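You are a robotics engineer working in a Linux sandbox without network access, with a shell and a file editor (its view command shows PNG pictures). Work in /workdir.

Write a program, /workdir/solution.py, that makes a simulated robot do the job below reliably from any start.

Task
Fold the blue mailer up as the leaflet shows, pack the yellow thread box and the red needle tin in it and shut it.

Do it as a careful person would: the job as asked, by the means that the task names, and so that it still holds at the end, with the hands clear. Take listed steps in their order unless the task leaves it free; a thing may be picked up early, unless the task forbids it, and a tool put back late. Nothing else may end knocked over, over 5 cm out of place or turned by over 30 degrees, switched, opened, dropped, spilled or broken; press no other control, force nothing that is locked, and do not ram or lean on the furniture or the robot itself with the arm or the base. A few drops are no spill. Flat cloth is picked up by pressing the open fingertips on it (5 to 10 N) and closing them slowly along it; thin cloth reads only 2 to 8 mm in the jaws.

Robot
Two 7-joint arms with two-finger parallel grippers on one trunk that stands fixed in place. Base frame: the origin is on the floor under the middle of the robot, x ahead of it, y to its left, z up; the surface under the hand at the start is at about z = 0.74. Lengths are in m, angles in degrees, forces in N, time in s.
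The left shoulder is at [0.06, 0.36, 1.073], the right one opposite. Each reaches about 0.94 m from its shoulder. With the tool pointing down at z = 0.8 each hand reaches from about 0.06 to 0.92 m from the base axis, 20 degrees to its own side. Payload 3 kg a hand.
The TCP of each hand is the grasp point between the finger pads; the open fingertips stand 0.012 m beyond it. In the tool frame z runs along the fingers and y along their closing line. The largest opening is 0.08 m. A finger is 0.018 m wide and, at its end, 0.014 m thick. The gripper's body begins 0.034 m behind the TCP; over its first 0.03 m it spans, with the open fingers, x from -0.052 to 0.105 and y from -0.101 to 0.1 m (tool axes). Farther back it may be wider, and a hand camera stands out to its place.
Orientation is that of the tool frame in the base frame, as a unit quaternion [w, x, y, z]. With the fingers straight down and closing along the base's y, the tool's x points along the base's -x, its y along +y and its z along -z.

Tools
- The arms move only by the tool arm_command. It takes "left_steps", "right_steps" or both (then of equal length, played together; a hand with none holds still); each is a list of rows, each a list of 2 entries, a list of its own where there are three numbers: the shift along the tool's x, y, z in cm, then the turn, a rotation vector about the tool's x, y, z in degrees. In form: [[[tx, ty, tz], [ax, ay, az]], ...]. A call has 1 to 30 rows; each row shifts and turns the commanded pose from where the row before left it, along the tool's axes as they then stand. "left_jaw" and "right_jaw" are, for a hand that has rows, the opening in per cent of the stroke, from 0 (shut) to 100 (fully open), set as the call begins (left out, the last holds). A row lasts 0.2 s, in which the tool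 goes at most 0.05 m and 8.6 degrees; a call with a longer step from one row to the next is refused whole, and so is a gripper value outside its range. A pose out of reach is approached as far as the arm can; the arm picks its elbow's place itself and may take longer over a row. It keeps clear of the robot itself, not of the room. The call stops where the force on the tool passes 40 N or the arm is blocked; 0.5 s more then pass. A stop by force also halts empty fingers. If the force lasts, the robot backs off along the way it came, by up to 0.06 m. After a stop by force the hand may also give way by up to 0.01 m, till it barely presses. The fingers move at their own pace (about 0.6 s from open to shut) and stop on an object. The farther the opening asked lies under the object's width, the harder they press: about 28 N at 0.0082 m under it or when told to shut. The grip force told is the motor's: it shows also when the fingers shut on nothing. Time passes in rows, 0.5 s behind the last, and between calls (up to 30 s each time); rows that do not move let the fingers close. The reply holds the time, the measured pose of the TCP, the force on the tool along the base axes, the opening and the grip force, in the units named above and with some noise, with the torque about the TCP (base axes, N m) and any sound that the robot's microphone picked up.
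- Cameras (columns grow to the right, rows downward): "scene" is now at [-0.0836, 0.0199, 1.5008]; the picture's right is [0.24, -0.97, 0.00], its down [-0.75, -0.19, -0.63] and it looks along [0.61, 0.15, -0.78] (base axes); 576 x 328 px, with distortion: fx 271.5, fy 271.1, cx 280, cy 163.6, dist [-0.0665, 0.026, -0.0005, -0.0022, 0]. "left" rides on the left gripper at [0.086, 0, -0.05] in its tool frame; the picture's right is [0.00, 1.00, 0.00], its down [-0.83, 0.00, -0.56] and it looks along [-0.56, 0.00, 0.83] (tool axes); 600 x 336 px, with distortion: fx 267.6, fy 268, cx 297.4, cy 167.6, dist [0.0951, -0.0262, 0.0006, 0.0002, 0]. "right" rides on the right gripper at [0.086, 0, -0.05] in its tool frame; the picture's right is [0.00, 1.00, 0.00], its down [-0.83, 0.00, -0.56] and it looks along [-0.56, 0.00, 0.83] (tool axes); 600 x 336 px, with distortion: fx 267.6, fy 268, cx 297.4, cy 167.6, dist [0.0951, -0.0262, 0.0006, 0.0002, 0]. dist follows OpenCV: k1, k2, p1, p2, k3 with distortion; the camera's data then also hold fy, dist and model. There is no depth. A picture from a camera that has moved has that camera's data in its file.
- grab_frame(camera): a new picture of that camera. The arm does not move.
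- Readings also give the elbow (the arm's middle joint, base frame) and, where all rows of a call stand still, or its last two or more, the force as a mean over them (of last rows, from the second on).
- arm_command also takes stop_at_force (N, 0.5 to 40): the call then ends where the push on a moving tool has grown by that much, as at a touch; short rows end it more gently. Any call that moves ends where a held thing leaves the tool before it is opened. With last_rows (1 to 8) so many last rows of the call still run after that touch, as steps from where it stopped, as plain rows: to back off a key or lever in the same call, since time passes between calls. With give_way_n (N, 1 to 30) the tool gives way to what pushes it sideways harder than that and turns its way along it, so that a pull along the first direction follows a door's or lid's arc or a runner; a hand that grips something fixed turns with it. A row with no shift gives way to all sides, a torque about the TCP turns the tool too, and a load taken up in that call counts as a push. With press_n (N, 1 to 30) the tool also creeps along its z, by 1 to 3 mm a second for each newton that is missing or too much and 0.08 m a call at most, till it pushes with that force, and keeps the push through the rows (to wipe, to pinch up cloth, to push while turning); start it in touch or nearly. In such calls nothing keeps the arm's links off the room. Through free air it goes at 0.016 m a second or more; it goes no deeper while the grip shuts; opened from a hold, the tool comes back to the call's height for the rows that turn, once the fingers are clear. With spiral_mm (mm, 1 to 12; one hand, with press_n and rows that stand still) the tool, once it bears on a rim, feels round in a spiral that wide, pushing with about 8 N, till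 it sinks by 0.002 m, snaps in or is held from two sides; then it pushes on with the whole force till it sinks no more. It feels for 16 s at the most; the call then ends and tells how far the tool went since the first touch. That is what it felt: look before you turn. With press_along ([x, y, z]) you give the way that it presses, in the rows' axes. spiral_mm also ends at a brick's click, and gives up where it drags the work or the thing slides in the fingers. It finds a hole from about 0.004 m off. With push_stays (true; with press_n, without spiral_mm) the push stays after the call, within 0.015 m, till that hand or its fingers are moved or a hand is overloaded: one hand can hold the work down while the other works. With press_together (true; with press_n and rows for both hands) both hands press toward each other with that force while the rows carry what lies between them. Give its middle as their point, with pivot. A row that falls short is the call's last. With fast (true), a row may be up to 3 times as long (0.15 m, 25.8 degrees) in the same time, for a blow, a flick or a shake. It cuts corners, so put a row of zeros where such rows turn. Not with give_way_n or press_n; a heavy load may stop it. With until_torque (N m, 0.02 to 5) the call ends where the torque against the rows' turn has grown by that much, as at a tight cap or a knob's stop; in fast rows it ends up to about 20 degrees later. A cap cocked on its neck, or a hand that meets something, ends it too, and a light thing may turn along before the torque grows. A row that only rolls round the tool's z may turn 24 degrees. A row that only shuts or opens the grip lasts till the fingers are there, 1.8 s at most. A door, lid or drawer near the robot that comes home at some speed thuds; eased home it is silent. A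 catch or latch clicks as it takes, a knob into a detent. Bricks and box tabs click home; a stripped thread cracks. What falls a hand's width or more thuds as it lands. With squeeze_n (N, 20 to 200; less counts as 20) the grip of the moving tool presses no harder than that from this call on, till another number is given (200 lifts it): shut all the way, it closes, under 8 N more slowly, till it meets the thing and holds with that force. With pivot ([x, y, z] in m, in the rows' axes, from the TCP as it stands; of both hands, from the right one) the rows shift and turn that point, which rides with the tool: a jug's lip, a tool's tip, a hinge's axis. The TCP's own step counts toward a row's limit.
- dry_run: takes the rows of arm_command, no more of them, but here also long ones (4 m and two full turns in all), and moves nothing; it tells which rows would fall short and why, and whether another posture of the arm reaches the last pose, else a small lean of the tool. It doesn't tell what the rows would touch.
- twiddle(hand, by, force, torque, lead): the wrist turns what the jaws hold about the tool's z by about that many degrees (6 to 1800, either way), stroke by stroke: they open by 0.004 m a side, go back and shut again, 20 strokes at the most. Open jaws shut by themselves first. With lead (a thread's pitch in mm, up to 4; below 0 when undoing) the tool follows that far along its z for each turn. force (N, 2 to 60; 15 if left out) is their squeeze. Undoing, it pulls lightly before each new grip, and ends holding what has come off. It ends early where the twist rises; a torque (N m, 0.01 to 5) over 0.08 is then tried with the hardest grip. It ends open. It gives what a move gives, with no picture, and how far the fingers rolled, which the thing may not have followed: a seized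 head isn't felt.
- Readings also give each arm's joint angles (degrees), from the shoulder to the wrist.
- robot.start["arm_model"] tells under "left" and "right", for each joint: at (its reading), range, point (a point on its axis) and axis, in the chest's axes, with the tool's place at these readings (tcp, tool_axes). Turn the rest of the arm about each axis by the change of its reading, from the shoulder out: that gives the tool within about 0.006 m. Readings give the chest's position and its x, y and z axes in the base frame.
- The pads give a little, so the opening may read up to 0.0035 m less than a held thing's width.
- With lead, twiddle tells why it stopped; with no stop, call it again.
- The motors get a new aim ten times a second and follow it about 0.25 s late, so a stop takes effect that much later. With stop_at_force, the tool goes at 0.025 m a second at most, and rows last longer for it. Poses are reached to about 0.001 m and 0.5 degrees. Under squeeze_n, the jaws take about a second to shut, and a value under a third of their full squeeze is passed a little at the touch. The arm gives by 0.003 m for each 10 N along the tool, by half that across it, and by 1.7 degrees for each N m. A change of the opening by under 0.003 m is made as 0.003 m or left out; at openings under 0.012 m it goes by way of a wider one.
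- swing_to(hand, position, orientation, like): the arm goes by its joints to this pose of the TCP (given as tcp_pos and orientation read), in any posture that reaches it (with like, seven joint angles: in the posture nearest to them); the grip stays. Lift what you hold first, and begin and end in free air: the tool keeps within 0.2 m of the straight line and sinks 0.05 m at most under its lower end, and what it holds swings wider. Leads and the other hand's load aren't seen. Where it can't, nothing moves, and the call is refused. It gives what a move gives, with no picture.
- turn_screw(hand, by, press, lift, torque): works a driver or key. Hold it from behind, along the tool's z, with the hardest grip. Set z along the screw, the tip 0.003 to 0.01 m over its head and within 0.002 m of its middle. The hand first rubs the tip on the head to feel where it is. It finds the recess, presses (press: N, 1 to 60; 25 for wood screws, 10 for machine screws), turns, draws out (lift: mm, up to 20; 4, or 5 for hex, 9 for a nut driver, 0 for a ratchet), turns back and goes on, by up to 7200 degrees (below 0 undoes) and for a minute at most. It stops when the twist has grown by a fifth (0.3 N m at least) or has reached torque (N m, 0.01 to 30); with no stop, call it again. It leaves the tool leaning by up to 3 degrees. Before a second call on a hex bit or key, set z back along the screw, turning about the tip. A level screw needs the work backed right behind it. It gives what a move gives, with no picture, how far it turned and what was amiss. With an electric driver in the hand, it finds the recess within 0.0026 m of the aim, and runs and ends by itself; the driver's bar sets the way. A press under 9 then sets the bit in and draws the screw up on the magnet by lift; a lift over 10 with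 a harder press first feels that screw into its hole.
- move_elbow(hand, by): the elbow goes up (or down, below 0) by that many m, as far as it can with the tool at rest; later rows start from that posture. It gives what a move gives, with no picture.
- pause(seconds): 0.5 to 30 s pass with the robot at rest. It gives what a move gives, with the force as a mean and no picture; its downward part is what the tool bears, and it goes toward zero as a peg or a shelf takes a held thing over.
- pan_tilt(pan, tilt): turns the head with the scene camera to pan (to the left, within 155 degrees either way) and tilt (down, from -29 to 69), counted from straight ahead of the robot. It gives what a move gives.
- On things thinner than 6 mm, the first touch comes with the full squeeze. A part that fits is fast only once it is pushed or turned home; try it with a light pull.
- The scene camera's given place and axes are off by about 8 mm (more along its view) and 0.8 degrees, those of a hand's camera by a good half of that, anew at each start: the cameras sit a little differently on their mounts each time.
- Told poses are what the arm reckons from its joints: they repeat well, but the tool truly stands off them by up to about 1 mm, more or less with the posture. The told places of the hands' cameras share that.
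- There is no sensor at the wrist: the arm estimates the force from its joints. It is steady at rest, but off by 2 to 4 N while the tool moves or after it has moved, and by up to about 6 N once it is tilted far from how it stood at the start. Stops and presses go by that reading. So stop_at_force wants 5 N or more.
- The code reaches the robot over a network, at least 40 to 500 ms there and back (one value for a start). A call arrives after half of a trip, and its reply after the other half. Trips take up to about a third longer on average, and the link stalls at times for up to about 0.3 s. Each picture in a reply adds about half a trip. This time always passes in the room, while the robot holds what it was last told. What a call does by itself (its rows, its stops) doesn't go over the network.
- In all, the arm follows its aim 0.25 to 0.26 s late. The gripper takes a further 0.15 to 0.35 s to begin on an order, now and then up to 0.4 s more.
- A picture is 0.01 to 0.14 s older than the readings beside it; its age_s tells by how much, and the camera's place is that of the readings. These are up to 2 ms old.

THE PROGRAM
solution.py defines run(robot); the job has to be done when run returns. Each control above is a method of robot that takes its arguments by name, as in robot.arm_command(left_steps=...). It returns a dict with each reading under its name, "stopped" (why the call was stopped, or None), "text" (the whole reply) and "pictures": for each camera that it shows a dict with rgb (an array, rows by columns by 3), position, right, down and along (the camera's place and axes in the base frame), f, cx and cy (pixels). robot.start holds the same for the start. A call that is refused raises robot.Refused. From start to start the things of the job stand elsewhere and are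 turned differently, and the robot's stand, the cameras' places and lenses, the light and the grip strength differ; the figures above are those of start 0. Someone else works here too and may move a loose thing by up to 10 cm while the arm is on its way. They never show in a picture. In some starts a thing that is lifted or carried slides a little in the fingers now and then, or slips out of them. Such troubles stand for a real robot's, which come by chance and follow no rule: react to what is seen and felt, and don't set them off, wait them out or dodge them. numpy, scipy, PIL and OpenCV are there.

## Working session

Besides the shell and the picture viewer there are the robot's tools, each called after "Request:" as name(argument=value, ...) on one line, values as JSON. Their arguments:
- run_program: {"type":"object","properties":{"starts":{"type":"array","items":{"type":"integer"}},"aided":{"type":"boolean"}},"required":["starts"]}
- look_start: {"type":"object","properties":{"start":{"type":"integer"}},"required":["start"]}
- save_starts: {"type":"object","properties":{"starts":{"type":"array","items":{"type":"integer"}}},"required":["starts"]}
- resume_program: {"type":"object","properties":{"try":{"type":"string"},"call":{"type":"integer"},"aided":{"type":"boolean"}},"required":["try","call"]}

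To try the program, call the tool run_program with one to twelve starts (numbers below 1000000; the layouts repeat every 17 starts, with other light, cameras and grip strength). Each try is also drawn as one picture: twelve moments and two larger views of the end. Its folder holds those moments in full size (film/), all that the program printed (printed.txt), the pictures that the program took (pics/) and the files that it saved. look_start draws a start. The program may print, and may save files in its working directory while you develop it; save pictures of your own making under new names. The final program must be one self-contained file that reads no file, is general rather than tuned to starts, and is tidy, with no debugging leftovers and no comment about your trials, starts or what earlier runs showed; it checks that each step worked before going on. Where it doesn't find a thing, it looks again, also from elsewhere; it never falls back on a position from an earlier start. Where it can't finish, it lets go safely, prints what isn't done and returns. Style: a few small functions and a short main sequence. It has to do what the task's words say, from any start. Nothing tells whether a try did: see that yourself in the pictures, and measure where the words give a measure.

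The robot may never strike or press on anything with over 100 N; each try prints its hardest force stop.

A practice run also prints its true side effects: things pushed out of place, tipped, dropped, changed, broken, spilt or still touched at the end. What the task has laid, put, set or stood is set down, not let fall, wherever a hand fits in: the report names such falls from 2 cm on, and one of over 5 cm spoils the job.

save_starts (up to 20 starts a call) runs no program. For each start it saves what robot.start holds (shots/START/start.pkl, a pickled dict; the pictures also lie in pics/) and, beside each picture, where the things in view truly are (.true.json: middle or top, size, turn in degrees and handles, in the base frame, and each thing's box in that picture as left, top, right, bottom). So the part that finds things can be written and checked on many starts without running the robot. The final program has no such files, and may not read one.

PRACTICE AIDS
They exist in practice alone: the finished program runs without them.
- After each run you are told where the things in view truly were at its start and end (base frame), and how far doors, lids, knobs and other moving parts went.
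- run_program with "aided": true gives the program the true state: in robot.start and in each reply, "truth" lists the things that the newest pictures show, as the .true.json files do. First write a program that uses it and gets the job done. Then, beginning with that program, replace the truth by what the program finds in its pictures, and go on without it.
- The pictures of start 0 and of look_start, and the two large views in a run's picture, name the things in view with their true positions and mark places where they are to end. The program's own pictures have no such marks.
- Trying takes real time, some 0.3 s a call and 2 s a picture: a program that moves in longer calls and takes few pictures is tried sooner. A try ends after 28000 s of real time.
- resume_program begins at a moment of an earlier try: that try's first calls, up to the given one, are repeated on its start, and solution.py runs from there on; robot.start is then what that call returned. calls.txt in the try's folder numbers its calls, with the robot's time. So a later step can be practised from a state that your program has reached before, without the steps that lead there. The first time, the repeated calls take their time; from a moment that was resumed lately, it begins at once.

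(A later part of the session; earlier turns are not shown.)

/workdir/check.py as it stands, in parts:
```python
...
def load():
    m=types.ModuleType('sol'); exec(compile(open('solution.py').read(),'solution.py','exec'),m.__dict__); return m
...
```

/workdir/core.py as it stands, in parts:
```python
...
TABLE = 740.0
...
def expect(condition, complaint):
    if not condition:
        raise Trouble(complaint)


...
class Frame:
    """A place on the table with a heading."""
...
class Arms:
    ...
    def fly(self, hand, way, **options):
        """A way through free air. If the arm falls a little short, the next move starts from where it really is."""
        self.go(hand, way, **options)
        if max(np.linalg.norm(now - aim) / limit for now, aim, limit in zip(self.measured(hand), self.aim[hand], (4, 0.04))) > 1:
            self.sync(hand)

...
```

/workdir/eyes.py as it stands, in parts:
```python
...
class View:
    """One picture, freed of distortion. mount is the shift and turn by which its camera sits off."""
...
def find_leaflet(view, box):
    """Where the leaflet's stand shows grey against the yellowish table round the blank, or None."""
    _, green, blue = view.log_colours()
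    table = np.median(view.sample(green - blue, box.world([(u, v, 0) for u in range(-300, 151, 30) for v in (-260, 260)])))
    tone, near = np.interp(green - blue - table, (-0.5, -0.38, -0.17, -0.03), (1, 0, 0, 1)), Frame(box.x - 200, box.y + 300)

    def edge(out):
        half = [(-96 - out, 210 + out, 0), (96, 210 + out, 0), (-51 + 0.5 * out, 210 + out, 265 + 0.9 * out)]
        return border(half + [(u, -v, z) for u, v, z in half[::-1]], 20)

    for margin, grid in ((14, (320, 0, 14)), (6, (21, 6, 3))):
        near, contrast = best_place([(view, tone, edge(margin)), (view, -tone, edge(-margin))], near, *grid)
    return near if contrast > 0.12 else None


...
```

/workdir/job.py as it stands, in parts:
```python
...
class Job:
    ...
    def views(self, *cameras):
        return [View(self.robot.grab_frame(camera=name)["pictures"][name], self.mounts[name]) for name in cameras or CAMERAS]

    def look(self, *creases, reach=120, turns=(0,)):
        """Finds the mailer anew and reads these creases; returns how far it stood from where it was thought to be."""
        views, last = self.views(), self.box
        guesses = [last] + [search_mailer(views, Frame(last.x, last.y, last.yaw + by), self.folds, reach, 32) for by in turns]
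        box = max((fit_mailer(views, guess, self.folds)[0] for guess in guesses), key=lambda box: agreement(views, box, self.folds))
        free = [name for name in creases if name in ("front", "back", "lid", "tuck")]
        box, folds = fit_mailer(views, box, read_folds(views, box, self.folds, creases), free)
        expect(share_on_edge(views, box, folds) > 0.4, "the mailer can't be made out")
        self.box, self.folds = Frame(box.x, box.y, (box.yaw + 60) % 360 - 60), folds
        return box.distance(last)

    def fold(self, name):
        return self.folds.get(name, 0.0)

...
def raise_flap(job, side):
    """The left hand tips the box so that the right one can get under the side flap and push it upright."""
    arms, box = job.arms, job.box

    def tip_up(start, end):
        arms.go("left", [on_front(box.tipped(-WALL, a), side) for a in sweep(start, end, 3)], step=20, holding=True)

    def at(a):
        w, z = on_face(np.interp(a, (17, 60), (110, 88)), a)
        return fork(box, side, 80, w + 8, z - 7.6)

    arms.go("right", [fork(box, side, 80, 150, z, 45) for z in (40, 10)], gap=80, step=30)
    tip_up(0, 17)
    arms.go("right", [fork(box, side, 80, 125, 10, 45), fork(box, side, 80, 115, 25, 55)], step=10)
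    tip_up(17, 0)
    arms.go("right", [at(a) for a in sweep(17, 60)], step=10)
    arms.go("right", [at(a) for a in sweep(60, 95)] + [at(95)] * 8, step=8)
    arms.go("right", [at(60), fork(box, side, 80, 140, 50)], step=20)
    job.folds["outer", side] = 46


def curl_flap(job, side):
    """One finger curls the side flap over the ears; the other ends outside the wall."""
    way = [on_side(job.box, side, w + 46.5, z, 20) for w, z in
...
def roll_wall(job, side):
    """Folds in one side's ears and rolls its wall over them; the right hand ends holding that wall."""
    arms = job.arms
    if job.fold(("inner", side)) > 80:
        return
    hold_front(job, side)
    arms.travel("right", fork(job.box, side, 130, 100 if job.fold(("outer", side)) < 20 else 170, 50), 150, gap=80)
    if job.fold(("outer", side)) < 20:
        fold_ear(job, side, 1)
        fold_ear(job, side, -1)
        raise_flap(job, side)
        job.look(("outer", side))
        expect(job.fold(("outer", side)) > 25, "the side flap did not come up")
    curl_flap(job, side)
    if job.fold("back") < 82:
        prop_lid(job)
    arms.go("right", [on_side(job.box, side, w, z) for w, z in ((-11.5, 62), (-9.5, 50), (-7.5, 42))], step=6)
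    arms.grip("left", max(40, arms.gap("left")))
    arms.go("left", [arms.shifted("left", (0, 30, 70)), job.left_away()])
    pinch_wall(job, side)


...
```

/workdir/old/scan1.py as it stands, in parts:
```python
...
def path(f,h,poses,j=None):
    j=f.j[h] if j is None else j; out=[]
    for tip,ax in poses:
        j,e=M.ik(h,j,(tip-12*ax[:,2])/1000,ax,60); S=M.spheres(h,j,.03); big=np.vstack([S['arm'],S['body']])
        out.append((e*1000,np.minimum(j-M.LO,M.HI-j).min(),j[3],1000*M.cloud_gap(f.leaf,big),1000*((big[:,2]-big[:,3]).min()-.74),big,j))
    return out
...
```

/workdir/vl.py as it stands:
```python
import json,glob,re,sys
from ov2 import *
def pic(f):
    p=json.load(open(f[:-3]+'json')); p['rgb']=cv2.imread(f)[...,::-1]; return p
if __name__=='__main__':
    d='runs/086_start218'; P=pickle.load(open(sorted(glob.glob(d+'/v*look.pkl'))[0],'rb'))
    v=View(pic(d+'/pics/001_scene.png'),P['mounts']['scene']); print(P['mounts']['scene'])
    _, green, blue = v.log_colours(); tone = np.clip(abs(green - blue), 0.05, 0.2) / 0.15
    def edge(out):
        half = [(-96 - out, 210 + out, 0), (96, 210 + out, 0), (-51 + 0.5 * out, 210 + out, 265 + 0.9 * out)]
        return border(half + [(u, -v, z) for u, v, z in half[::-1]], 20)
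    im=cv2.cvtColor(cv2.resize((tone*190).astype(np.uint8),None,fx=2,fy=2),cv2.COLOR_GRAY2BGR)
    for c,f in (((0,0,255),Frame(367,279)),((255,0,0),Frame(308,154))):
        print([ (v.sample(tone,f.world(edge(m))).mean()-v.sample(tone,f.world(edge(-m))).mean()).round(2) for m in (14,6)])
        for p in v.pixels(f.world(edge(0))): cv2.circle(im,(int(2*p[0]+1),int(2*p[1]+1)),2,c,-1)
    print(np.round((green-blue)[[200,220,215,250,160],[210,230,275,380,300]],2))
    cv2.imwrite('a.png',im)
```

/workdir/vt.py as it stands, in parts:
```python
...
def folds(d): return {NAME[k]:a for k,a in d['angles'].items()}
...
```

```bash
cd /workdir && python - <<'E'
s=open('eyes.py').read()
s=s.replace("return near if contrast > 0.12 else None","return near if contrast > 0.28 else None"); open('eyes.py','w').write(s)
s=open('core.py').read()
s=s.replace("self.aim[hand], (4, 0.04))) > 1","self.aim[hand], (1.8, 0.04))) > 1"); open('core.py','w').write(s)
s=open('job.py').read()
s=s.replace('''        views, last = self.views(), self.box
''','''        views, last = self.views(), self.box
        if 4 * (views[1].place[2] - TABLE) < views[2].place[2] - TABLE:
            del views[1]  # Right at the card, the left camera sees little of it, yet would outweigh the others.
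''')
s=s.replace('''        job.look(("outer", side))
        expect(job.fold(("outer", side)) > 25, "the side flap did not come up")
''','')
s=s.replace('''    job.folds["outer", side] = 46
''','''    job.folds["outer", side] = 46
    job.look(("outer", side))
    job.box = box  # It is held, and these close views tell its place less well.
    expect(job.fold(("outer", side)) > 25, "the side flap did not come up")
''')
open('job.py','w').write(s)
E
python - <<'E'
import os; os.chdir('/workdir')
import sys; sys.path.insert(0,'/workdir')
from vl import *
d='runs/086_start218'; P=pickle.load(open(sorted(glob.glob(d+'/v*look.pkl'))[0],'rb'))
v=View(pic(d+'/pics/001_scene.png'),P['mounts']['scene']); p=find_leaflet(v,Frame(654,-115,6)); print(p.x,p.y)
E
cat core.py eyes.py job.py > solution.py; python -m pyflakes solution.py; timeout 300 python check.py 0 13 | tail
```

```text
369.0 280.0
raise_walls/take_front_wall hands=10(s0,n1)[149,-370,56] [321,-407,43]
overfold_front hands=14(s0,n1)[229,-175,12] [265,-330,57]
roll_wall1/curl_flap Rleaf=22(s13,n1)[222,-268,87]
time 575.1999999999997
python3.13: No module named pyflakes
```

Request:
run_program(starts=[224,225,226,227,228,229,230,231,232,233,234,235])

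```text
start 224: the program ran to its end; ended at 690 s after 323 calls; force stops 0; side effects: none; picture: runs/088_start224/film.png
truly, at the start (base frame, m): blue mailer middle [0.666, -0.219, 0.741], turned 86.0 degrees; yellow thread box middle [0.617, 0.304, 0.754], turned 0.0 degrees; blue mailer inside top [0.662, -0.219, 0.743], turned 86.0 degrees; red needle tin middle [0.621, 0.214, 0.753], turned 7.0 degrees; mailer leaflet middle [0.383, 0.193, 0.873], turned 90.0 degrees; blue mailer back wall middle [0.573, -0.212, 0.741], turned to -0.0 degrees (shut 90.0, open 0.0); posting tray middle [0.619, 0.259, 0.746], turned 3.0 degrees; blue mailer left back ear middle [0.566, -0.335, 0.741], turned to 0.0 degrees (shut 90.0, open 0.0); blue mailer lid middle [0.482, -0.206, 0.741], turned to -0.0 degrees (shut 90.0, open 0.0); blue mailer left outer wall middle [0.657, -0.349, 0.741], turned to 0.0 degrees (shut 90.0, open 0.0); blue mailer left lid wing middle [0.473, -0.316, 0.741], turned to 0.0 degrees (shut 90.0, open 0.0); blue mailer right back ear middle [0.583, -0.09, 0.741], turned to 0.0 degrees (shut 90.0, open 0.0); blue mailer left wall top middle [0.655, -0.383, 0.741], turned to 0.0 degrees (shut 90.0, open 0.0); blue mailer front wall middle [0.759, -0.225, 0.741], turned to 0.0 degrees (shut 90.0, open 0.0); blue mailer right lid wing middle [0.489, -0.096, 0.741], turned to 0.0 degrees (shut 90.0, open 0.0); blue mailer right outer wall middle [0.675, -0.089, 0.741], turned to 0.0 degrees (shut 90.0, open 0.0)
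truly, at the end (base frame, m): blue mailer right wall top middle [0.762, -0.116, 0.805], turned to 90.2 degrees (shut 90.0, open 0.0); blue mailer right lid wing middle [0.754, -0.116, 0.779], turned to 89.1 degrees (shut 90.0, open 0.0); blue mailer right outer wall middle [0.766, -0.116, 0.773], turned to 89.6 degrees (shut 90.0, open 0.0); blue mailer right inner wall middle [0.758, -0.116, 0.773], turned to 89.2 degrees (shut 90.0, open 0.0); blue mailer lid middle [0.667, -0.114, 0.802], turned to 91.1 degrees (shut 90.0, open 0.0); blue mailer front wall middle [0.666, -0.176, 0.773], turned to 89.3 degrees (shut 90.0, open 0.0); blue mailer tuck flap middle [0.666, -0.173, 0.772], turned to 88.5 degrees (shut 90.0, open 0.0); blue mailer back wall middle [0.668, -0.053, 0.773], turned to 91.1 degrees (shut 90.0, open 0.0); blue mailer left wall top middle [0.572, -0.112, 0.805], turned to 87.6 degrees (shut 90.0, open 0.0); blue mailer left inner wall middle [0.576, -0.112, 0.774], turned to 91.7 degrees (shut 90.0, open 0.0); blue mailer left outer wall middle [0.569, -0.112, 0.773], turned to 89.6 degrees (shut 90.0, open 0.0); posting tray middle [0.618, 0.263, 0.746], turned 3.0 degrees; mailer leaflet middle [0.383, 0.193, 0.873], turned 90.0 degrees
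truly, parts that move: blue mailer back wall turns from 90 (shut) to 0 (open) degrees: -0 at the start, -0 to 137.5 on the way, 91.1 at the end; blue mailer left back ear turns from 90 (shut) to 0 (open) degrees: 0 at the start, -0.3 to 149.7 on the way, 89.6 at the end; blue mailer lid turns from 90 (shut) to 0 (open) degrees: -0 at the start, -2.3 to 91.2 on the way, 91.1 at the end; blue mailer left outer wall turns from 90 (shut) to 0 (open) degrees: 0 at the start, -2.4 to 90.4 on the way, 89.6 at the end; blue mailer left lid wing turns from 90 (shut) to 0 (open) degrees: 0 at the start, -0.1 to 159.2 on the way, 90.4 at the end; blue mailer right back ear turns from 90 (shut) to 0 (open) degrees: 0 at the start, 0 to 144.6 on the way, 89.5 at the end; blue mailer left wall top turns from 90 (shut) to 0 (open) degrees: 0 at the start, 0 to 97.9 on the way, 87.6 at the end; blue mailer front wall turns from 90 (shut) to 0 (open) degrees: 0 at the start, -18.3 to 144.9 on the way, 89.3 at the end
The mailer is folded, packed and shut.

start 225: the program ran to its end; ended at 710 s after 327 calls; force stops 0; side effects: none; picture: runs/088_start225/film.png
truly, at the start (base frame, m): blue mailer middle [0.637, -0.314, 0.741], turned 69.0 degrees; yellow thread box middle [0.665, 0.167, 0.754], turned -112.0 degrees; blue mailer inside top [0.633, -0.313, 0.743], turned 69.0 degrees; red needle tin middle [0.58, 0.196, 0.753], turned -105.0 degrees; mailer leaflet middle [0.372, 0.085, 0.873], turned 90.0 degrees; posting tray middle [0.622, 0.182, 0.746], turned -109.0 degrees; blue mailer lid middle [0.465, -0.247, 0.741], turned to -0.0 degrees (shut 90.0, open 0.0); blue mailer left lid wing middle [0.424, -0.349, 0.741], turned to 0.0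 degrees (shut 90.0, open 0.0); blue mailer tuck flap middle [0.384, -0.215, 0.741], turned to -0.0 degrees (shut 90.0, open 0.0); blue mailer back wall middle [0.55, -0.28, 0.741], turned to -0.0 degrees (shut 90.0, open 0.0); blue mailer left back ear middle [0.507, -0.395, 0.741], turned to 0.0 degrees (shut 90.0, open 0.0); blue mailer right lid wing middle [0.505, -0.144, 0.741], turned to 0.0 degrees (shut 90.0, open 0.0); blue mailer right back ear middle [0.596, -0.167, 0.741], turned to 0.0 degrees (shut 90.0, open 0.0); blue mailer left outer wall middle [0.589, -0.435, 0.741], turned to 0.0 degrees (shut 90.0, open 0.0); blue mailer left wall top middle [0.577, -0.468, 0.741], turned to 0.0 degrees (shut 90.0, open 0.0); blue mailer right inner wall middle [0.71, -0.129, 0.741], turned to 0.0 degrees (shut 90.0, open 0.0)
truly, at the end (base frame, m): blue mailer right wall top middle [0.749, -0.165, 0.805], turned to 87.3 degrees (shut 90.0, open 0.0); blue mailer right lid wing middle [0.741, -0.164, 0.779], turned to 89.7 degrees (shut 90.0, open 0.0); blue mailer right inner wall middle [0.746, -0.165, 0.774], turned to 92.0 degrees (shut 90.0, open 0.0); blue mailer right outer wall middle [0.753, -0.165, 0.773], turned to 89.6 degrees (shut 90.0, open 0.0); blue mailer lid middle [0.654, -0.162, 0.802], turned to 91.5 degrees (shut 90.0, open 0.0); blue mailer front wall middle [0.653, -0.225, 0.773], turned to 89.4 degrees (shut 90.0, open 0.0); blue mailer tuck flap middle [0.653, -0.222, 0.772], turned to 88.1 degrees (shut 90.0, open 0.0); blue mailer back wall middle [0.655, -0.102, 0.773], turned to 90.7 degrees (shut 90.0, open 0.0); blue mailer left wall top middle [0.559, -0.161, 0.805], turned to 87.0 degrees (shut 90.0, open 0.0); blue mailer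 left inner wall middle [0.563, -0.161, 0.774], turned to 92.3 degrees (shut 90.0, open 0.0); blue mailer left outer wall middle [0.556, -0.161, 0.773], turned to 89.6 degrees (shut 90.0, open 0.0); posting tray middle [0.622, 0.182, 0.746], turned -109.0 degrees; mailer leaflet middle [0.372, 0.085, 0.873], turned 90.0 degrees
truly, parts that move: blue mailer lid turns from 90 (shut) to 0 (open) degrees: -0 at the start, -3.2 to 91.5 on the way, 91.5 at the end; blue mailer left lid wing turns from 90 (shut) to 0 (open) degrees: 0 at the start, 0 to 157.3 on the way, 89.1 at the end; blue mailer tuck flap turns from 90 (shut) to 0 (open) degrees: -0 at the start, -0 to 121.8 on the way, 88.1 at the end; blue mailer back wall turns from 90 (shut) to 0 (open) degrees: -0 at the start, -0 to 137.5 on the way, 90.7 at the end; blue mailer left back ear turns from 90 (shut) to 0 (open) degrees: 0 at the start, -0.3 to 152.4 on the way, 89.6 at the end; blue mailer right lid wing turns from 90 (shut) to 0 (open) degrees: 0 at the start, 0 to 158 on the way, 89.7 at the end; blue mailer right back ear turns from 90 (shut) to 0 (open) degrees: 0 at the start, 0 to 148.7 on the way, 89.6 at the end; blue mailer left outer wall turns from 90 (shut) to 0 (open) degrees: 0 at the start, -2.3 to 90.4 on the way, 89.6 at the end
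The mailer is folded, packed and shut.

start 226: the program ran to its end; ended at 661 s after 338 calls; force stops 0; side effects: none; picture: runs/088_start226/film.png
truly, at the start (base frame, m): blue mailer middle [0.69, -0.123, 0.741], turned 72.0 degrees; yellow thread box middle [0.657, 0.392, 0.754], turned -53.0 degrees; blue mailer inside top [0.686, -0.121, 0.743], turned 72.0 degrees; red needle tin middle [0.588, 0.334, 0.753], turned -46.0 degrees; blue mailer left outer wall middle [0.65, -0.246, 0.741], turned to 0.0 degrees (shut 90.0, open 0.0); blue mailer left back ear middle [0.565, -0.211, 0.741], turned to 0.0 degrees (shut 90.0, open 0.0); blue mailer left wall top middle [0.639, -0.28, 0.741], turned to 0.0 degrees (shut 90.0, open 0.0); blue mailer left inner wall middle [0.629, -0.312, 0.741], turned to 0.0 degrees (shut 90.0, open 0.0); blue mailer back wall middle [0.602, -0.094, 0.741], turned to -0.0 degrees (shut 90.0, open 0.0); blue mailer left front ear middle [0.74, -0.267, 0.741], turned to -0.0 degrees (shut 90.0, open 0.0); blue mailer front wall middle [0.778, -0.151, 0.741], turned to 0.0 degrees (shut 90.0, open 0.0); blue mailer left lid wing middle [0.48, -0.171, 0.741], turned to 0.0 degrees (shut 90.0, open 0.0); blue mailer lid middle [0.515, -0.066, 0.741], turned to -0.0 degrees (shut 90.0, open 0.0); mailer leaflet middle [0.373, 0.285, 0.873], turned 92.0 degrees; posting tray middle [0.623, 0.363, 0.746], turned -50.0 degrees; blue mailer right outer wall middle [0.73, 0.001, 0.741], turned to 0.0 degrees (shut 90.0, open 0.0)
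truly, at the end (base frame, m): blue mailer right wall top middle [0.747, -0.115, 0.805], turned to 88.4 degrees (shut 90.0, open 0.0); blue mailer right lid wing middle [0.739, -0.114, 0.779], turned to 89.1 degrees (shut 90.0, open 0.0); blue mailer right inner wall middle [0.743, -0.115, 0.774], turned to 90.9 degrees (shut 90.0, open 0.0); blue mailer right outer wall middle [0.751, -0.115, 0.773], turned to 89.6 degrees (shut 90.0, open 0.0); blue mailer lid middle [0.652, -0.112, 0.802], turned to 91.4 degrees (shut 90.0, open 0.0); blue mailer front wall middle [0.651, -0.175, 0.773], turned to 89.4 degrees (shut 90.0, open 0.0); blue mailer tuck flap middle [0.651, -0.171, 0.772], turned to 88.2 degrees (shut 90.0, open 0.0); blue mailer back wall middle [0.654, -0.052, 0.773], turned to 90.8 degrees (shut 90.0, open 0.0); blue mailer left wall top middle [0.557, -0.11, 0.805], turned to 88.3 degrees (shut 90.0, open 0.0); blue mailer left inner wall middle [0.561, -0.111, 0.774], turned to 91.0 degrees (shut 90.0, open 0.0); blue mailer left outer wall middle [0.554, -0.11, 0.773], turned to 89.6 degrees (shut 90.0, open 0.0); posting tray middle [0.623, 0.363, 0.746], turned -50.0 degrees; mailer leaflet middle [0.373, 0.285, 0.873], turned 92.0 degrees
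truly, parts that move: blue mailer left outer wall turns from 90 (shut) to 0 (open) degrees: 0 at the start, -2.6 to 90.4 on the way, 89.6 at the end; blue mailer left back ear turns from 90 (shut) to 0 (open) degrees: 0 at the start, -0.4 to 157 on the way, 89.5 at the end; blue mailer left wall top turns from 90 (shut) to 0 (open) degrees: 0 at the start, 0 to 98.3 on the way, 88.3 at the end; blue mailer left inner wall turns from 90 (shut) to 0 (open) degrees: 0 at the start, 0 to 110.5 on the way, 91 at the end; blue mailer back wall turns from 90 (shut) to 0 (open) degrees: -0 at the start, -0 to 137.9 on the way, 90.8 at the end; blue mailer left front ear turns from 90 (shut) to 0 (open) degrees: -0 at the start, -22.7 to 145.8 on the way, 89.5 at the end; blue mailer front wall turns from 90 (shut) to 0 (open) degrees: 0 at the start, -20.1 to 146.1 on the way, 89.4 at the end; blue mailer left lid wing turns from 90 (shut) to 0 (open) degrees: 0 at the start, 0 to 156.6 on the way, 89.2 at the end
The mailer is folded, packed and shut.

start 227: the program ran to its end; ended at 912 s after 423 calls; force stops 2, the hardest at 40 N; side effects: none; picture: runs/088_start227/film.png
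truly, at the start (base frame, m): blue mailer middle [0.63, -0.211, 0.741], turned 91.0 degrees; yellow thread box middle [0.549, 0.314, 0.754], turned 0.0 degrees; blue mailer inside top [0.626, -0.211, 0.743], turned 91.0 degrees; red needle tin middle [0.554, 0.225, 0.753], turned 7.0 degrees; blue mailer lid middle [0.446, -0.213, 0.741], turned to -0.0 degrees (shut 90.0, open 0.0); blue mailer left lid wing middle [0.446, -0.324, 0.741], turned to 0.0 degrees (shut 90.0, open 0.0); blue mailer back wall middle [0.537, -0.212, 0.741], turned to -0.0 degrees (shut 90.0, open 0.0); blue mailer tuck flap middle [0.358, -0.215, 0.741], turned to -0.0 degrees (shut 90.0, open 0.0); blue mailer left back ear middle [0.54, -0.334, 0.741], turned to 0.0 degrees (shut 90.0, open 0.0); blue mailer right lid wing middle [0.443, -0.103, 0.741], turned to 0.0 degrees (shut 90.0, open 0.0); posting tray middle [0.552, 0.269, 0.746], turned 3.0 degrees; blue mailer right back ear middle [0.537, -0.09, 0.741], turned to 0.0 degrees (shut 90.0, open 0.0); blue mailer left outer wall middle [0.632, -0.34, 0.741], turned to 0.0 degrees (shut 90.0, open 0.0); blue mailer left wall top middle [0.633, -0.375, 0.741], turned to 0.0 degrees (shut 90.0, open 0.0); blue mailer right outer wall middle [0.628, -0.081, 0.741], turned to 0.0 degrees (shut 90.0, open 0.0); blue mailer right inner wall middle [0.627, -0.011, 0.741], turned to 0.0 degrees (shut 90.0, open 0.0)
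truly, at the end (base frame, m): blue mailer middle [0.631, 0.003, 0.741], turned -91.0 degrees; yellow thread box middle [0.637, -0.036, 0.753], turned 179.0 degrees; blue mailer inside top [0.635, 0.003, 0.743], turned -91.0 degrees; red needle tin middle [0.579, 0.181, 0.753], turned 1.0 degrees; blue mailer left lid wing middle [0.696, 0.112, 0.865], turned to -0.2 degrees (shut 90.0, open 0.0); blue mailer tuck flap middle [0.694, 0.002, 0.952], turned to 0.1 degrees (shut 90.0, open 0.0); blue mailer left wall top middle [0.633, 0.098, 0.805], turned to 89.5 degrees (shut 90.0, open 0.0); blue mailer left front ear middle [0.599, 0.099, 0.772], turned to 89.5 degrees (shut 90.0, open 0.0); blue mailer lid middle [0.694, 0.002, 0.864], turned to 0.2 degrees (shut 90.0, open 0.0); blue mailer left outer wall middle [0.633, 0.102, 0.773], turned to 89.6 degrees (shut 90.0, open 0.0); blue mailer left inner wall middle [0.633, 0.094, 0.774], turned to 89.8 degrees (shut 90.0, open 0.0); blue mailer right lid wing middle [0.691, -0.109, 0.865], turned to 0.3 degrees (shut 90.0, open 0.0); blue mailer left back ear middle [0.668, 0.097, 0.772], turned to 89.5 degrees (shut 90.0, open 0.0); posting tray middle [0.56, 0.251, 0.746], turned 1.0 degrees; blue mailer front wall middle [0.57, 0.004, 0.773], turned to 89.7 degrees (shut 90.0, open 0.0); blue mailer right wall top middle [0.629, -0.092, 0.805], turned to 89.5 degrees (shut 90.0, open 0.0)
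truly, parts that move: blue mailer lid turns from 90 (shut) to 0 (open) degrees: -0 at the start, -0.8 to 3.4 on the way, 0.2 at the end; blue mailer left lid wing turns from 90 (shut) to 0 (open) degrees: 0 at the start, -0.2 to 0.2 on the way, -0.2 at the end; blue mailer back wall turns from 90 (shut) to 0 (open) degrees: -0 at the start, -0 to 138 on the way, 89.5 at the end; blue mailer tuck flap turns from 90 (shut) to 0 (open) degrees: -0 at the start, -0 to 0.1 on the way, 0.1 at the end; blue mailer left back ear turns from 90 (shut) to 0 (open) degrees: 0 at the start, -0.4 to 150.5 on the way, 89.5 at the end; blue mailer right lid wing turns from 90 (shut) to 0 (open) degrees: 0 at the start, 0 to 0.3 on the way, 0.3 at the end; blue mailer right back ear turns from 90 (shut) to 0 (open) degrees: 0 at the start, 0 to 144 on the way, 89.5 at the end; blue mailer left outer wall turns from 90 (shut) to 0 (open) degrees: 0 at the start, -2.8 to 90.4 on the way, 89.6 at the end
pack: stopped in row 6 (left hand): the force on the tool passed its limit at 40 N (the readings are from after the stop); the commanded pose is now the measured one.
pack: the hand does not get hold of the needle tin.
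pack: the hand does not get hold of the needle tin.
pack: the hand does not get hold of the needle tin.
pack: the hand does not get hold of the needle tin.
Not done: packing the needle tin, folding in the first wing, folding in the second wing, turning the box, creasing the tuck, shutting the lid

start 228: the program ran to its end; ended at 667 s after 337 calls; force stops 0; side effects: none; picture: runs/088_start228/film.png
truly, at the start (base frame, m): blue mailer middle [0.628, -0.319, 0.741], turned 103.0 degrees; yellow thread box middle [0.629, 0.098, 0.754], turned -96.0 degrees; blue mailer inside top [0.624, -0.32, 0.743], turned 103.0 degrees; red needle tin middle [0.539, 0.103, 0.753], turned -89.0 degrees; posting tray middle [0.584, 0.1, 0.746], turned -93.0 degrees; mailer leaflet middle [0.322, 0.085, 0.873], turned 90.0 degrees; blue mailer back wall middle [0.537, -0.341, 0.741], turned to -0.0 degrees (shut 90.0, open 0.0); blue mailer left back ear middle [0.567, -0.46, 0.741], turned to 0.0 degrees (shut 90.0, open 0.0); blue mailer left outer wall middle [0.658, -0.446, 0.741], turned to 0.0 degrees (shut 90.0, open 0.0); blue mailer left lid wing middle [0.473, -0.47, 0.741], turned to 0.0 degrees (shut 90.0, open 0.0); blue mailer lid middle [0.449, -0.362, 0.741], turned to -0.0 degrees (shut 90.0, open 0.0); blue mailer left wall top middle [0.666, -0.48, 0.741], turned to 0.0 degrees (shut 90.0, open 0.0); blue mailer left inner wall middle [0.674, -0.513, 0.741], turned to 0.0 degrees (shut 90.0, open 0.0); blue mailer right back ear middle [0.511, -0.222, 0.741], turned to 0.0 degrees (shut 90.0, open 0.0); blue mailer front wall middle [0.718, -0.298, 0.741], turned to 0.0 degrees (shut 90.0, open 0.0); blue mailer left front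 ear middle [0.745, -0.417, 0.741], turned to -0.0 degrees (shut 90.0, open 0.0)
truly, at the end (base frame, m): blue mailer right wall top middle [0.699, -0.162, 0.805], turned to 89.7 degrees (shut 90.0, open 0.0); blue mailer right front ear middle [0.698, -0.196, 0.772], turned to 89.5 degrees (shut 90.0, open 0.0); blue mailer right lid wing middle [0.691, -0.161, 0.779], turned to 89.1 degrees (shut 90.0, open 0.0); blue mailer right outer wall middle [0.702, -0.162, 0.773], turned to 89.6 degrees (shut 90.0, open 0.0); blue mailer right inner wall middle [0.695, -0.162, 0.774], turned to 89.6 degrees (shut 90.0, open 0.0); blue mailer lid middle [0.604, -0.161, 0.802], turned to 91.3 degrees (shut 90.0, open 0.0); blue mailer front wall middle [0.603, -0.223, 0.773], turned to 89.4 degrees (shut 90.0, open 0.0); blue mailer tuck flap middle [0.603, -0.22, 0.772], turned to 88.3 degrees (shut 90.0, open 0.0); blue mailer back wall middle [0.604, -0.1, 0.773], turned to 90.9 degrees (shut 90.0, open 0.0); blue mailer left wall top middle [0.508, -0.16, 0.805], turned to 87.4 degrees (shut 90.0, open 0.0); blue mailer left lid wing middle [0.516, -0.16, 0.779], turned to 89.1 degrees (shut 90.0, open 0.0); blue mailer left inner wall middle [0.512, -0.16, 0.774], turned to 92.0 degrees (shut 90.0, open 0.0); blue mailer left outer wall middle [0.505, -0.16, 0.773], turned to 89.6 degrees (shut 90.0, open 0.0); posting tray middle [0.584, 0.1, 0.746], turned -93.0 degrees; mailer leaflet middle [0.322, 0.085, 0.873], turned 90.0 degrees
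truly, parts that move: blue mailer back wall turns from 90 (shut) to 0 (open) degrees: -0 at the start, -0 to 137.7 on the way, 90.9 at the end; blue mailer left back ear turns from 90 (shut) to 0 (open) degrees: 0 at the start, -0.2 to 146.6 on the way, 89.6 at the end; blue mailer left outer wall turns from 90 (shut) to 0 (open) degrees: 0 at the start, -2.7 to 90.4 on the way, 89.6 at the end; blue mailer left lid wing turns from 90 (shut) to 0 (open) degrees: 0 at the start, 0 to 156.7 on the way, 89.1 at the end; blue mailer lid turns from 90 (shut) to 0 (open) degrees: -0 at the start, -3 to 91.3 on the way, 91.3 at the end; blue mailer left wall top turns from 90 (shut) to 0 (open) degrees: 0 at the start, 0 to 96.6 on the way, 87.4 at the end; blue mailer left inner wall turns from 90 (shut) to 0 (open) degrees: 0 at the start, 0 to 110.4 on the way, 92 at the end; blue mailer right back ear turns from 90 (shut) to 0 (open) degrees: 0 at the start, 0 to 147.2 on the way, 89.6 at the end
The mailer is folded, packed and shut.

start 229: the program ran to its end; ended at 715 s after 323 calls; force stops 0; side effects: none; picture: runs/088_start229/film.png
truly, at the start (base frame, m): blue mailer middle [0.589, -0.159, 0.741], turned 85.0 degrees; yellow thread box middle [0.545, 0.286, 0.754], turned 113.0 degrees; blue mailer inside top [0.585, -0.158, 0.743], turned 85.0 degrees; red needle tin middle [0.626, 0.325, 0.753], turned 120.0 degrees; laundry soap bar middle [0.48, 0.79, 0.875], turned -160.0 degrees; coin middle [0.55, 0.8, 0.861], turned -180.0 degrees; blue mailer back wall middle [0.496, -0.151, 0.741], turned to -0.0 degrees (shut 90.0, open 0.0); blue mailer left back ear middle [0.488, -0.273, 0.741], turned to 0.0 degrees (shut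 90.0, open 0.0); blue mailer lid middle [0.405, -0.144, 0.741], turned to -0.0 degrees (shut 90.0, open 0.0); blue mailer left lid wing middle [0.395, -0.254, 0.741], turned to 0.0 degrees (shut 90.0, open 0.0); blue mailer left outer wall middle [0.579, -0.288, 0.741], turned to 0.0 degrees (shut 90.0, open 0.0); blue mailer right back ear middle [0.507, -0.029, 0.741], turned to 0.0 degrees (shut 90.0, open 0.0); blue mailer left wall top middle [0.576, -0.323, 0.741], turned to 0.0 degrees (shut 90.0, open 0.0); blue mailer right lid wing middle [0.413, -0.034, 0.741], turned to 0.0 degrees (shut 90.0, open 0.0); blue mailer front wall middle [0.681, -0.166, 0.741], turned to 0.0 degrees (shut 90.0, open 0.0); blue mailer right outer wall middle [0.599, -0.029, 0.741], turned to 0.0 degrees (shut 90.0, open 0.0)
truly, at the end (base frame, m): blue mailer right wall top middle [0.703, -0.112, 0.805], turned to 88.4 degrees (shut 90.0, open 0.0); blue mailer right lid wing middle [0.695, -0.111, 0.779], turned to 89.3 degrees (shut 90.0, open 0.0); blue mailer right inner wall middle [0.699, -0.112, 0.774], turned to 91.0 degrees (shut 90.0, open 0.0); blue mailer right outer wall middle [0.706, -0.112, 0.773], turned to 89.6 degrees (shut 90.0, open 0.0); blue mailer lid middle [0.608, -0.109, 0.802], turned to 91.3 degrees (shut 90.0, open 0.0); blue mailer front wall middle [0.606, -0.172, 0.773], turned to 89.4 degrees (shut 90.0, open 0.0); blue mailer tuck flap middle [0.607, -0.169, 0.772], turned to 88.3 degrees (shut 90.0, open 0.0); blue mailer back wall middle [0.609, -0.049, 0.773], turned to 90.9 degrees (shut 90.0, open 0.0); blue mailer left wall top middle [0.513, -0.108, 0.805], turned to 85.2 degrees (shut 90.0, open 0.0); blue mailer left inner wall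 middle [0.516, -0.108, 0.774], turned to 94.1 degrees (shut 90.0, open 0.0); blue mailer left outer wall middle [0.509, -0.108, 0.773], turned to 89.6 degrees (shut 90.0, open 0.0); posting tray middle [0.586, 0.306, 0.746], turned 116.0 degrees; mailer leaflet middle [0.327, 0.241, 0.873], turned 93.0 degrees
truly, parts that move: blue mailer back wall turns from 90 (shut) to 0 (open) degrees: -0 at the start, -0 to 137.9 on the way, 90.9 at the end; blue mailer left back ear turns from 90 (shut) to 0 (open) degrees: 0 at the start, -0.4 to 154.4 on the way, 89.6 at the end; blue mailer lid turns from 90 (shut) to 0 (open) degrees: -0 at the start, -3.5 to 91.3 on the way, 91.3 at the end; blue mailer left lid wing turns from 90 (shut) to 0 (open) degrees: 0 at the start, 0 to 156.9 on the way, 89.1 at the end; blue mailer left outer wall turns from 90 (shut) to 0 (open) degrees: 0 at the start, -2.8 to 90.4 on the way, 89.6 at the end; blue mailer right back ear turns from 90 (shut) to 0 (open) degrees: 0 at the start, 0 to 149.2 on the way, 89.6 at the end; blue mailer left wall top turns from 90 (shut) to 0 (open) degrees: 0 at the start, 0 to 97.7 on the way, 85.2 at the end; blue mailer right lid wing turns from 90 (shut) to 0 (open) degrees: 0 at the start, 0 to 156.7 on the way, 89.3 at the end
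The mailer is folded, packed and shut.

start 230: the program ran to its end; ended at 692 s after 335 calls; force stops 0; side effects: none; picture: runs/088_start230/film.png
truly, at the start (base frame, m): blue mailer middle [0.64, -0.213, 0.741], turned 101.0 degrees; yellow thread box middle [0.616, 0.226, 0.754], turned -144.0 degrees; blue mailer inside top [0.636, -0.214, 0.743], turned 101.0 degrees; red needle tin middle [0.559, 0.296, 0.753], turned -137.0 degrees; posting tray middle [0.587, 0.261, 0.746], turned -141.0 degrees; blue mailer lid middle [0.459, -0.248, 0.741], turned to -0.0 degrees (shut 90.0, open 0.0); blue mailer back wall middle [0.548, -0.231, 0.741], turned to -0.0 degrees (shut 90.0, open 0.0); blue mailer right lid wing middle [0.437, -0.14, 0.741], turned to 0.0 degrees (shut 90.0, open 0.0); blue mailer right back ear middle [0.527, -0.11, 0.741], turned to 0.0 degrees (shut 90.0, open 0.0); blue mailer tuck flap middle [0.373, -0.264, 0.741], turned to -0.0 degrees (shut 90.0, open 0.0); blue mailer left lid wing middle [0.479, -0.356, 0.741], turned to 0.0 degrees (shut 90.0, open 0.0); blue mailer left back ear middle [0.573, -0.351, 0.741], turned to 0.0 degrees (shut 90.0, open 0.0); blue mailer right outer wall middle [0.615, -0.085, 0.741], turned to 0.0 degrees (shut 90.0, open 0.0); blue mailer right wall top middle [0.609, -0.051, 0.741], turned to 0.0 degrees (shut 90.0, open 0.0); blue mailer left outer wall middle [0.665, -0.341, 0.741], turned to 0.0 degrees (shut 90.0, open 0.0); blue mailer right inner wall middle [0.602, -0.017, 0.741], turned to 0.0 degrees (shut 90.0, open 0.0)
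truly, at the end (base frame, m): blue mailer right wall top middle [0.697, -0.109, 0.805], turned to 88.2 degrees (shut 90.0, open 0.0); blue mailer right front ear middle [0.698, -0.143, 0.772], turned to 89.5 degrees (shut 90.0, open 0.0); blue mailer right lid wing middle [0.689, -0.109, 0.779], turned to 90.4 degrees (shut 90.0, open 0.0); blue mailer right inner wall middle [0.694, -0.109, 0.774], turned to 91.1 degrees (shut 90.0, open 0.0); blue mailer right outer wall middle [0.701, -0.109, 0.773], turned to 89.6 degrees (shut 90.0, open 0.0); blue mailer lid middle [0.602, -0.109, 0.802], turned to 91.1 degrees (shut 90.0, open 0.0); blue mailer front wall middle [0.603, -0.171, 0.773], turned to 89.3 degrees (shut 90.0, open 0.0); blue mailer tuck flap middle [0.603, -0.168, 0.772], turned to 88.5 degrees (shut 90.0, open 0.0); blue mailer back wall middle [0.602, -0.049, 0.773], turned to 91.1 degrees (shut 90.0, open 0.0); blue mailer left wall top middle [0.507, -0.11, 0.805], turned to 87.4 degrees (shut 90.0, open 0.0); blue mailer left inner wall middle [0.511, -0.11, 0.774], turned to 91.9 degrees (shut 90.0, open 0.0); blue mailer left outer wall middle [0.504, -0.11, 0.773], turned to 89.6 degrees (shut 90.0, open 0.0); posting tray middle [0.582, 0.267, 0.746], turned -141.0 degrees; mailer leaflet middle [0.322, 0.185, 0.873], turned 90.0 degrees
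truly, parts that move: blue mailer lid turns from 90 (shut) to 0 (open) degrees: -0 at the start, -3.7 to 91.2 on the way, 91.1 at the end; blue mailer back wall turns from 90 (shut) to 0 (open) degrees: -0 at the start, -0 to 137.7 on the way, 91.1 at the end; blue mailer right lid wing turns from 90 (shut) to 0 (open) degrees: 0 at the start, 0 to 159.5 on the way, 90.4 at the end; blue mailer right back ear turns from 90 (shut) to 0 (open) degrees: 0 at the start, -1.5 to 142.1 on the way, 89.6 at the end; blue mailer tuck flap turns from 90 (shut) to 0 (open) degrees: -0 at the start, -0.2 to 122.1 on the way, 88.5 at the end; blue mailer left lid wing turns from 90 (shut) to 0 (open) degrees: 0 at the start, 0 to 157.8 on the way, 89.1 at the end; blue mailer left back ear turns from 90 (shut) to 0 (open) degrees: 0 at the start, -0.3 to 149.8 on the way, 89.5 at the end; blue mailer right outer wall turns from 90 (shut) to 0 (open) degrees: 0 at the start, 0 to 90.4 on the way, 89.6 at the end
The mailer is folded, packed and shut.

start 231: the program ran to its end; ended at 800 s after 359 calls; force stops 0; side effects: none; picture: runs/088_start231/film.png
truly, at the start (base frame, m): blue mailer middle [0.637, -0.321, 0.741], turned 105.0 degrees; yellow thread box middle [0.572, 0.151, 0.754], turned 81.0 degrees; blue mailer inside top [0.633, -0.322, 0.743], turned 105.0 degrees; red needle tin middle [0.662, 0.142, 0.753], turned 88.0 degrees; posting tray middle [0.617, 0.147, 0.746], turned 84.0 degrees; mailer leaflet middle [0.375, 0.081, 0.873], turned 87.0 degrees; blue mailer back wall middle [0.547, -0.345, 0.741], turned to -0.0 degrees (shut 90.0, open 0.0); blue mailer lid middle [0.458, -0.368, 0.741], turned to -0.0 degrees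 (shut 90.0, open 0.0); blue mailer right back ear middle [0.517, -0.226, 0.741], turned to 0.0 degrees (shut 90.0, open 0.0); blue mailer right lid wing middle [0.429, -0.262, 0.741], turned to 0.0 degrees (shut 90.0, open 0.0); blue mailer left back ear middle [0.579, -0.463, 0.741], turned to 0.0 degrees (shut 90.0, open 0.0); blue mailer right outer wall middle [0.604, -0.195, 0.741], turned to 0.0 degrees (shut 90.0, open 0.0); blue mailer left lid wing middle [0.486, -0.475, 0.741], turned to 0.0 degrees (shut 90.0, open 0.0); blue mailer tuck flap middle [0.374, -0.39, 0.741], turned to -0.0 degrees (shut 90.0, open 0.0); blue mailer left outer wall middle [0.67, -0.447, 0.741], turned to 0.0 degrees (shut 90.0, open 0.0); blue mailer right wall top middle [0.595, -0.162, 0.741], turned to 0.0 degrees (shut 90.0, open 0.0)
truly, at the end (base frame, m): blue mailer right wall top middle [0.746, -0.175, 0.805], turned to 89.4 degrees (shut 90.0, open 0.0); blue mailer right front ear middle [0.746, -0.21, 0.772], turned to 89.5 degrees (shut 90.0, open 0.0); blue mailer right lid wing middle [0.738, -0.175, 0.779], turned to 89.8 degrees (shut 90.0, open 0.0); blue mailer right outer wall middle [0.749, -0.175, 0.773], turned to 89.6 degrees (shut 90.0, open 0.0); blue mailer right inner wall middle [0.742, -0.175, 0.774], turned to 90.0 degrees (shut 90.0, open 0.0); blue mailer lid middle [0.651, -0.174, 0.802], turned to 91.4 degrees (shut 90.0, open 0.0); blue mailer front wall middle [0.65, -0.236, 0.773], turned to 89.4 degrees (shut 90.0, open 0.0); blue mailer tuck flap middle [0.65, -0.233, 0.772], turned to 88.2 degrees (shut 90.0, open 0.0); blue mailer back wall middle [0.651, -0.114, 0.773], turned to 90.8 degrees (shut 90.0, open 0.0); blue mailer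 left wall top middle [0.556, -0.174, 0.805], turned to 81.5 degrees (shut 90.0, open 0.0); blue mailer left inner wall middle [0.56, -0.174, 0.774], turned to 97.8 degrees (shut 90.0, open 0.0); blue mailer left outer wall middle [0.552, -0.174, 0.773], turned to 89.6 degrees (shut 90.0, open 0.0); posting tray middle [0.617, 0.147, 0.746], turned 84.0 degrees; mailer leaflet middle [0.375, 0.081, 0.873], turned 87.0 degrees
truly, parts that move: blue mailer back wall turns from 90 (shut) to 0 (open) degrees: -0 at the start, -0 to 137.7 on the way, 90.8 at the end; blue mailer lid turns from 90 (shut) to 0 (open) degrees: -0 at the start, -3.1 to 91.4 on the way, 91.4 at the end; blue mailer right back ear turns from 90 (shut) to 0 (open) degrees: 0 at the start, 0 to 145.5 on the way, 89.6 at the end; blue mailer right lid wing turns from 90 (shut) to 0 (open) degrees: 0 at the start, 0 to 157.9 on the way, 89.8 at the end; blue mailer left back ear turns from 90 (shut) to 0 (open) degrees: 0 at the start, -0.3 to 157 on the way, 89.6 at the end; blue mailer right outer wall turns from 90 (shut) to 0 (open) degrees: 0 at the start, -2 to 90.4 on the way, 89.6 at the end; blue mailer left lid wing turns from 90 (shut) to 0 (open) degrees: 0 at the start, -0.2 to 159.1 on the way, 91 at the end; blue mailer tuck flap turns from 90 (shut) to 0 (open) degrees: -0 at the start, -0.3 to 119.1 on the way, 88.2 at the end
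pack: stopped in row 4 (left hand): the held thing left the tool; the commanded pose is now the measured one.
The mailer is folded, packed and shut.

start 232: the program ran to its end; ended at 793 s after 334 calls; force stops 0; side effects: none; picture: runs/088_start232/film.png
truly, at the start (base frame, m): blue mailer middle [0.659, -0.204, 0.741], turned 87.0 degrees; yellow thread box middle [0.54, 0.273, 0.754], turned 69.0 degrees; blue mailer inside top [0.655, -0.204, 0.743], turned 87.0 degrees; red needle tin middle [0.625, 0.246, 0.753], turned 76.0 degrees; blue mailer left back ear middle [0.562, -0.323, 0.741], turned to 0.0 degrees (shut 90.0, open 0.0); blue mailer back wall middle [0.566, -0.2, 0.741], turned to -0.0 degrees (shut 90.0, open 0.0); blue mailer left outer wall middle [0.654, -0.334, 0.741], turned to 0.0 degrees (shut 90.0, open 0.0); blue mailer left lid wing middle [0.469, -0.306, 0.741], turned to 0.0 degrees (shut 90.0, open 0.0); blue mailer left wall top middle [0.652, -0.369, 0.741], turned to 0.0 degrees (shut 90.0, open 0.0); blue mailer left inner wall middle [0.651, -0.403, 0.741], turned to 0.0 degrees (shut 90.0, open 0.0); blue mailer lid middle [0.475, -0.196, 0.741], turned to -0.0 degrees (shut 90.0, open 0.0); posting tray middle [0.583, 0.259, 0.746], turned 72.0 degrees; mailer leaflet middle [0.336, 0.183, 0.873], turned 87.0 degrees; blue mailer left front ear middle [0.746, -0.331, 0.741], turned to -0.0 degrees (shut 90.0, open 0.0); blue mailer front wall middle [0.752, -0.209, 0.741], turned to 0.0 degrees (shut 90.0, open 0.0); blue mailer right back ear middle [0.573, -0.078, 0.741], turned to 0.0 degrees (shut 90.0, open 0.0)
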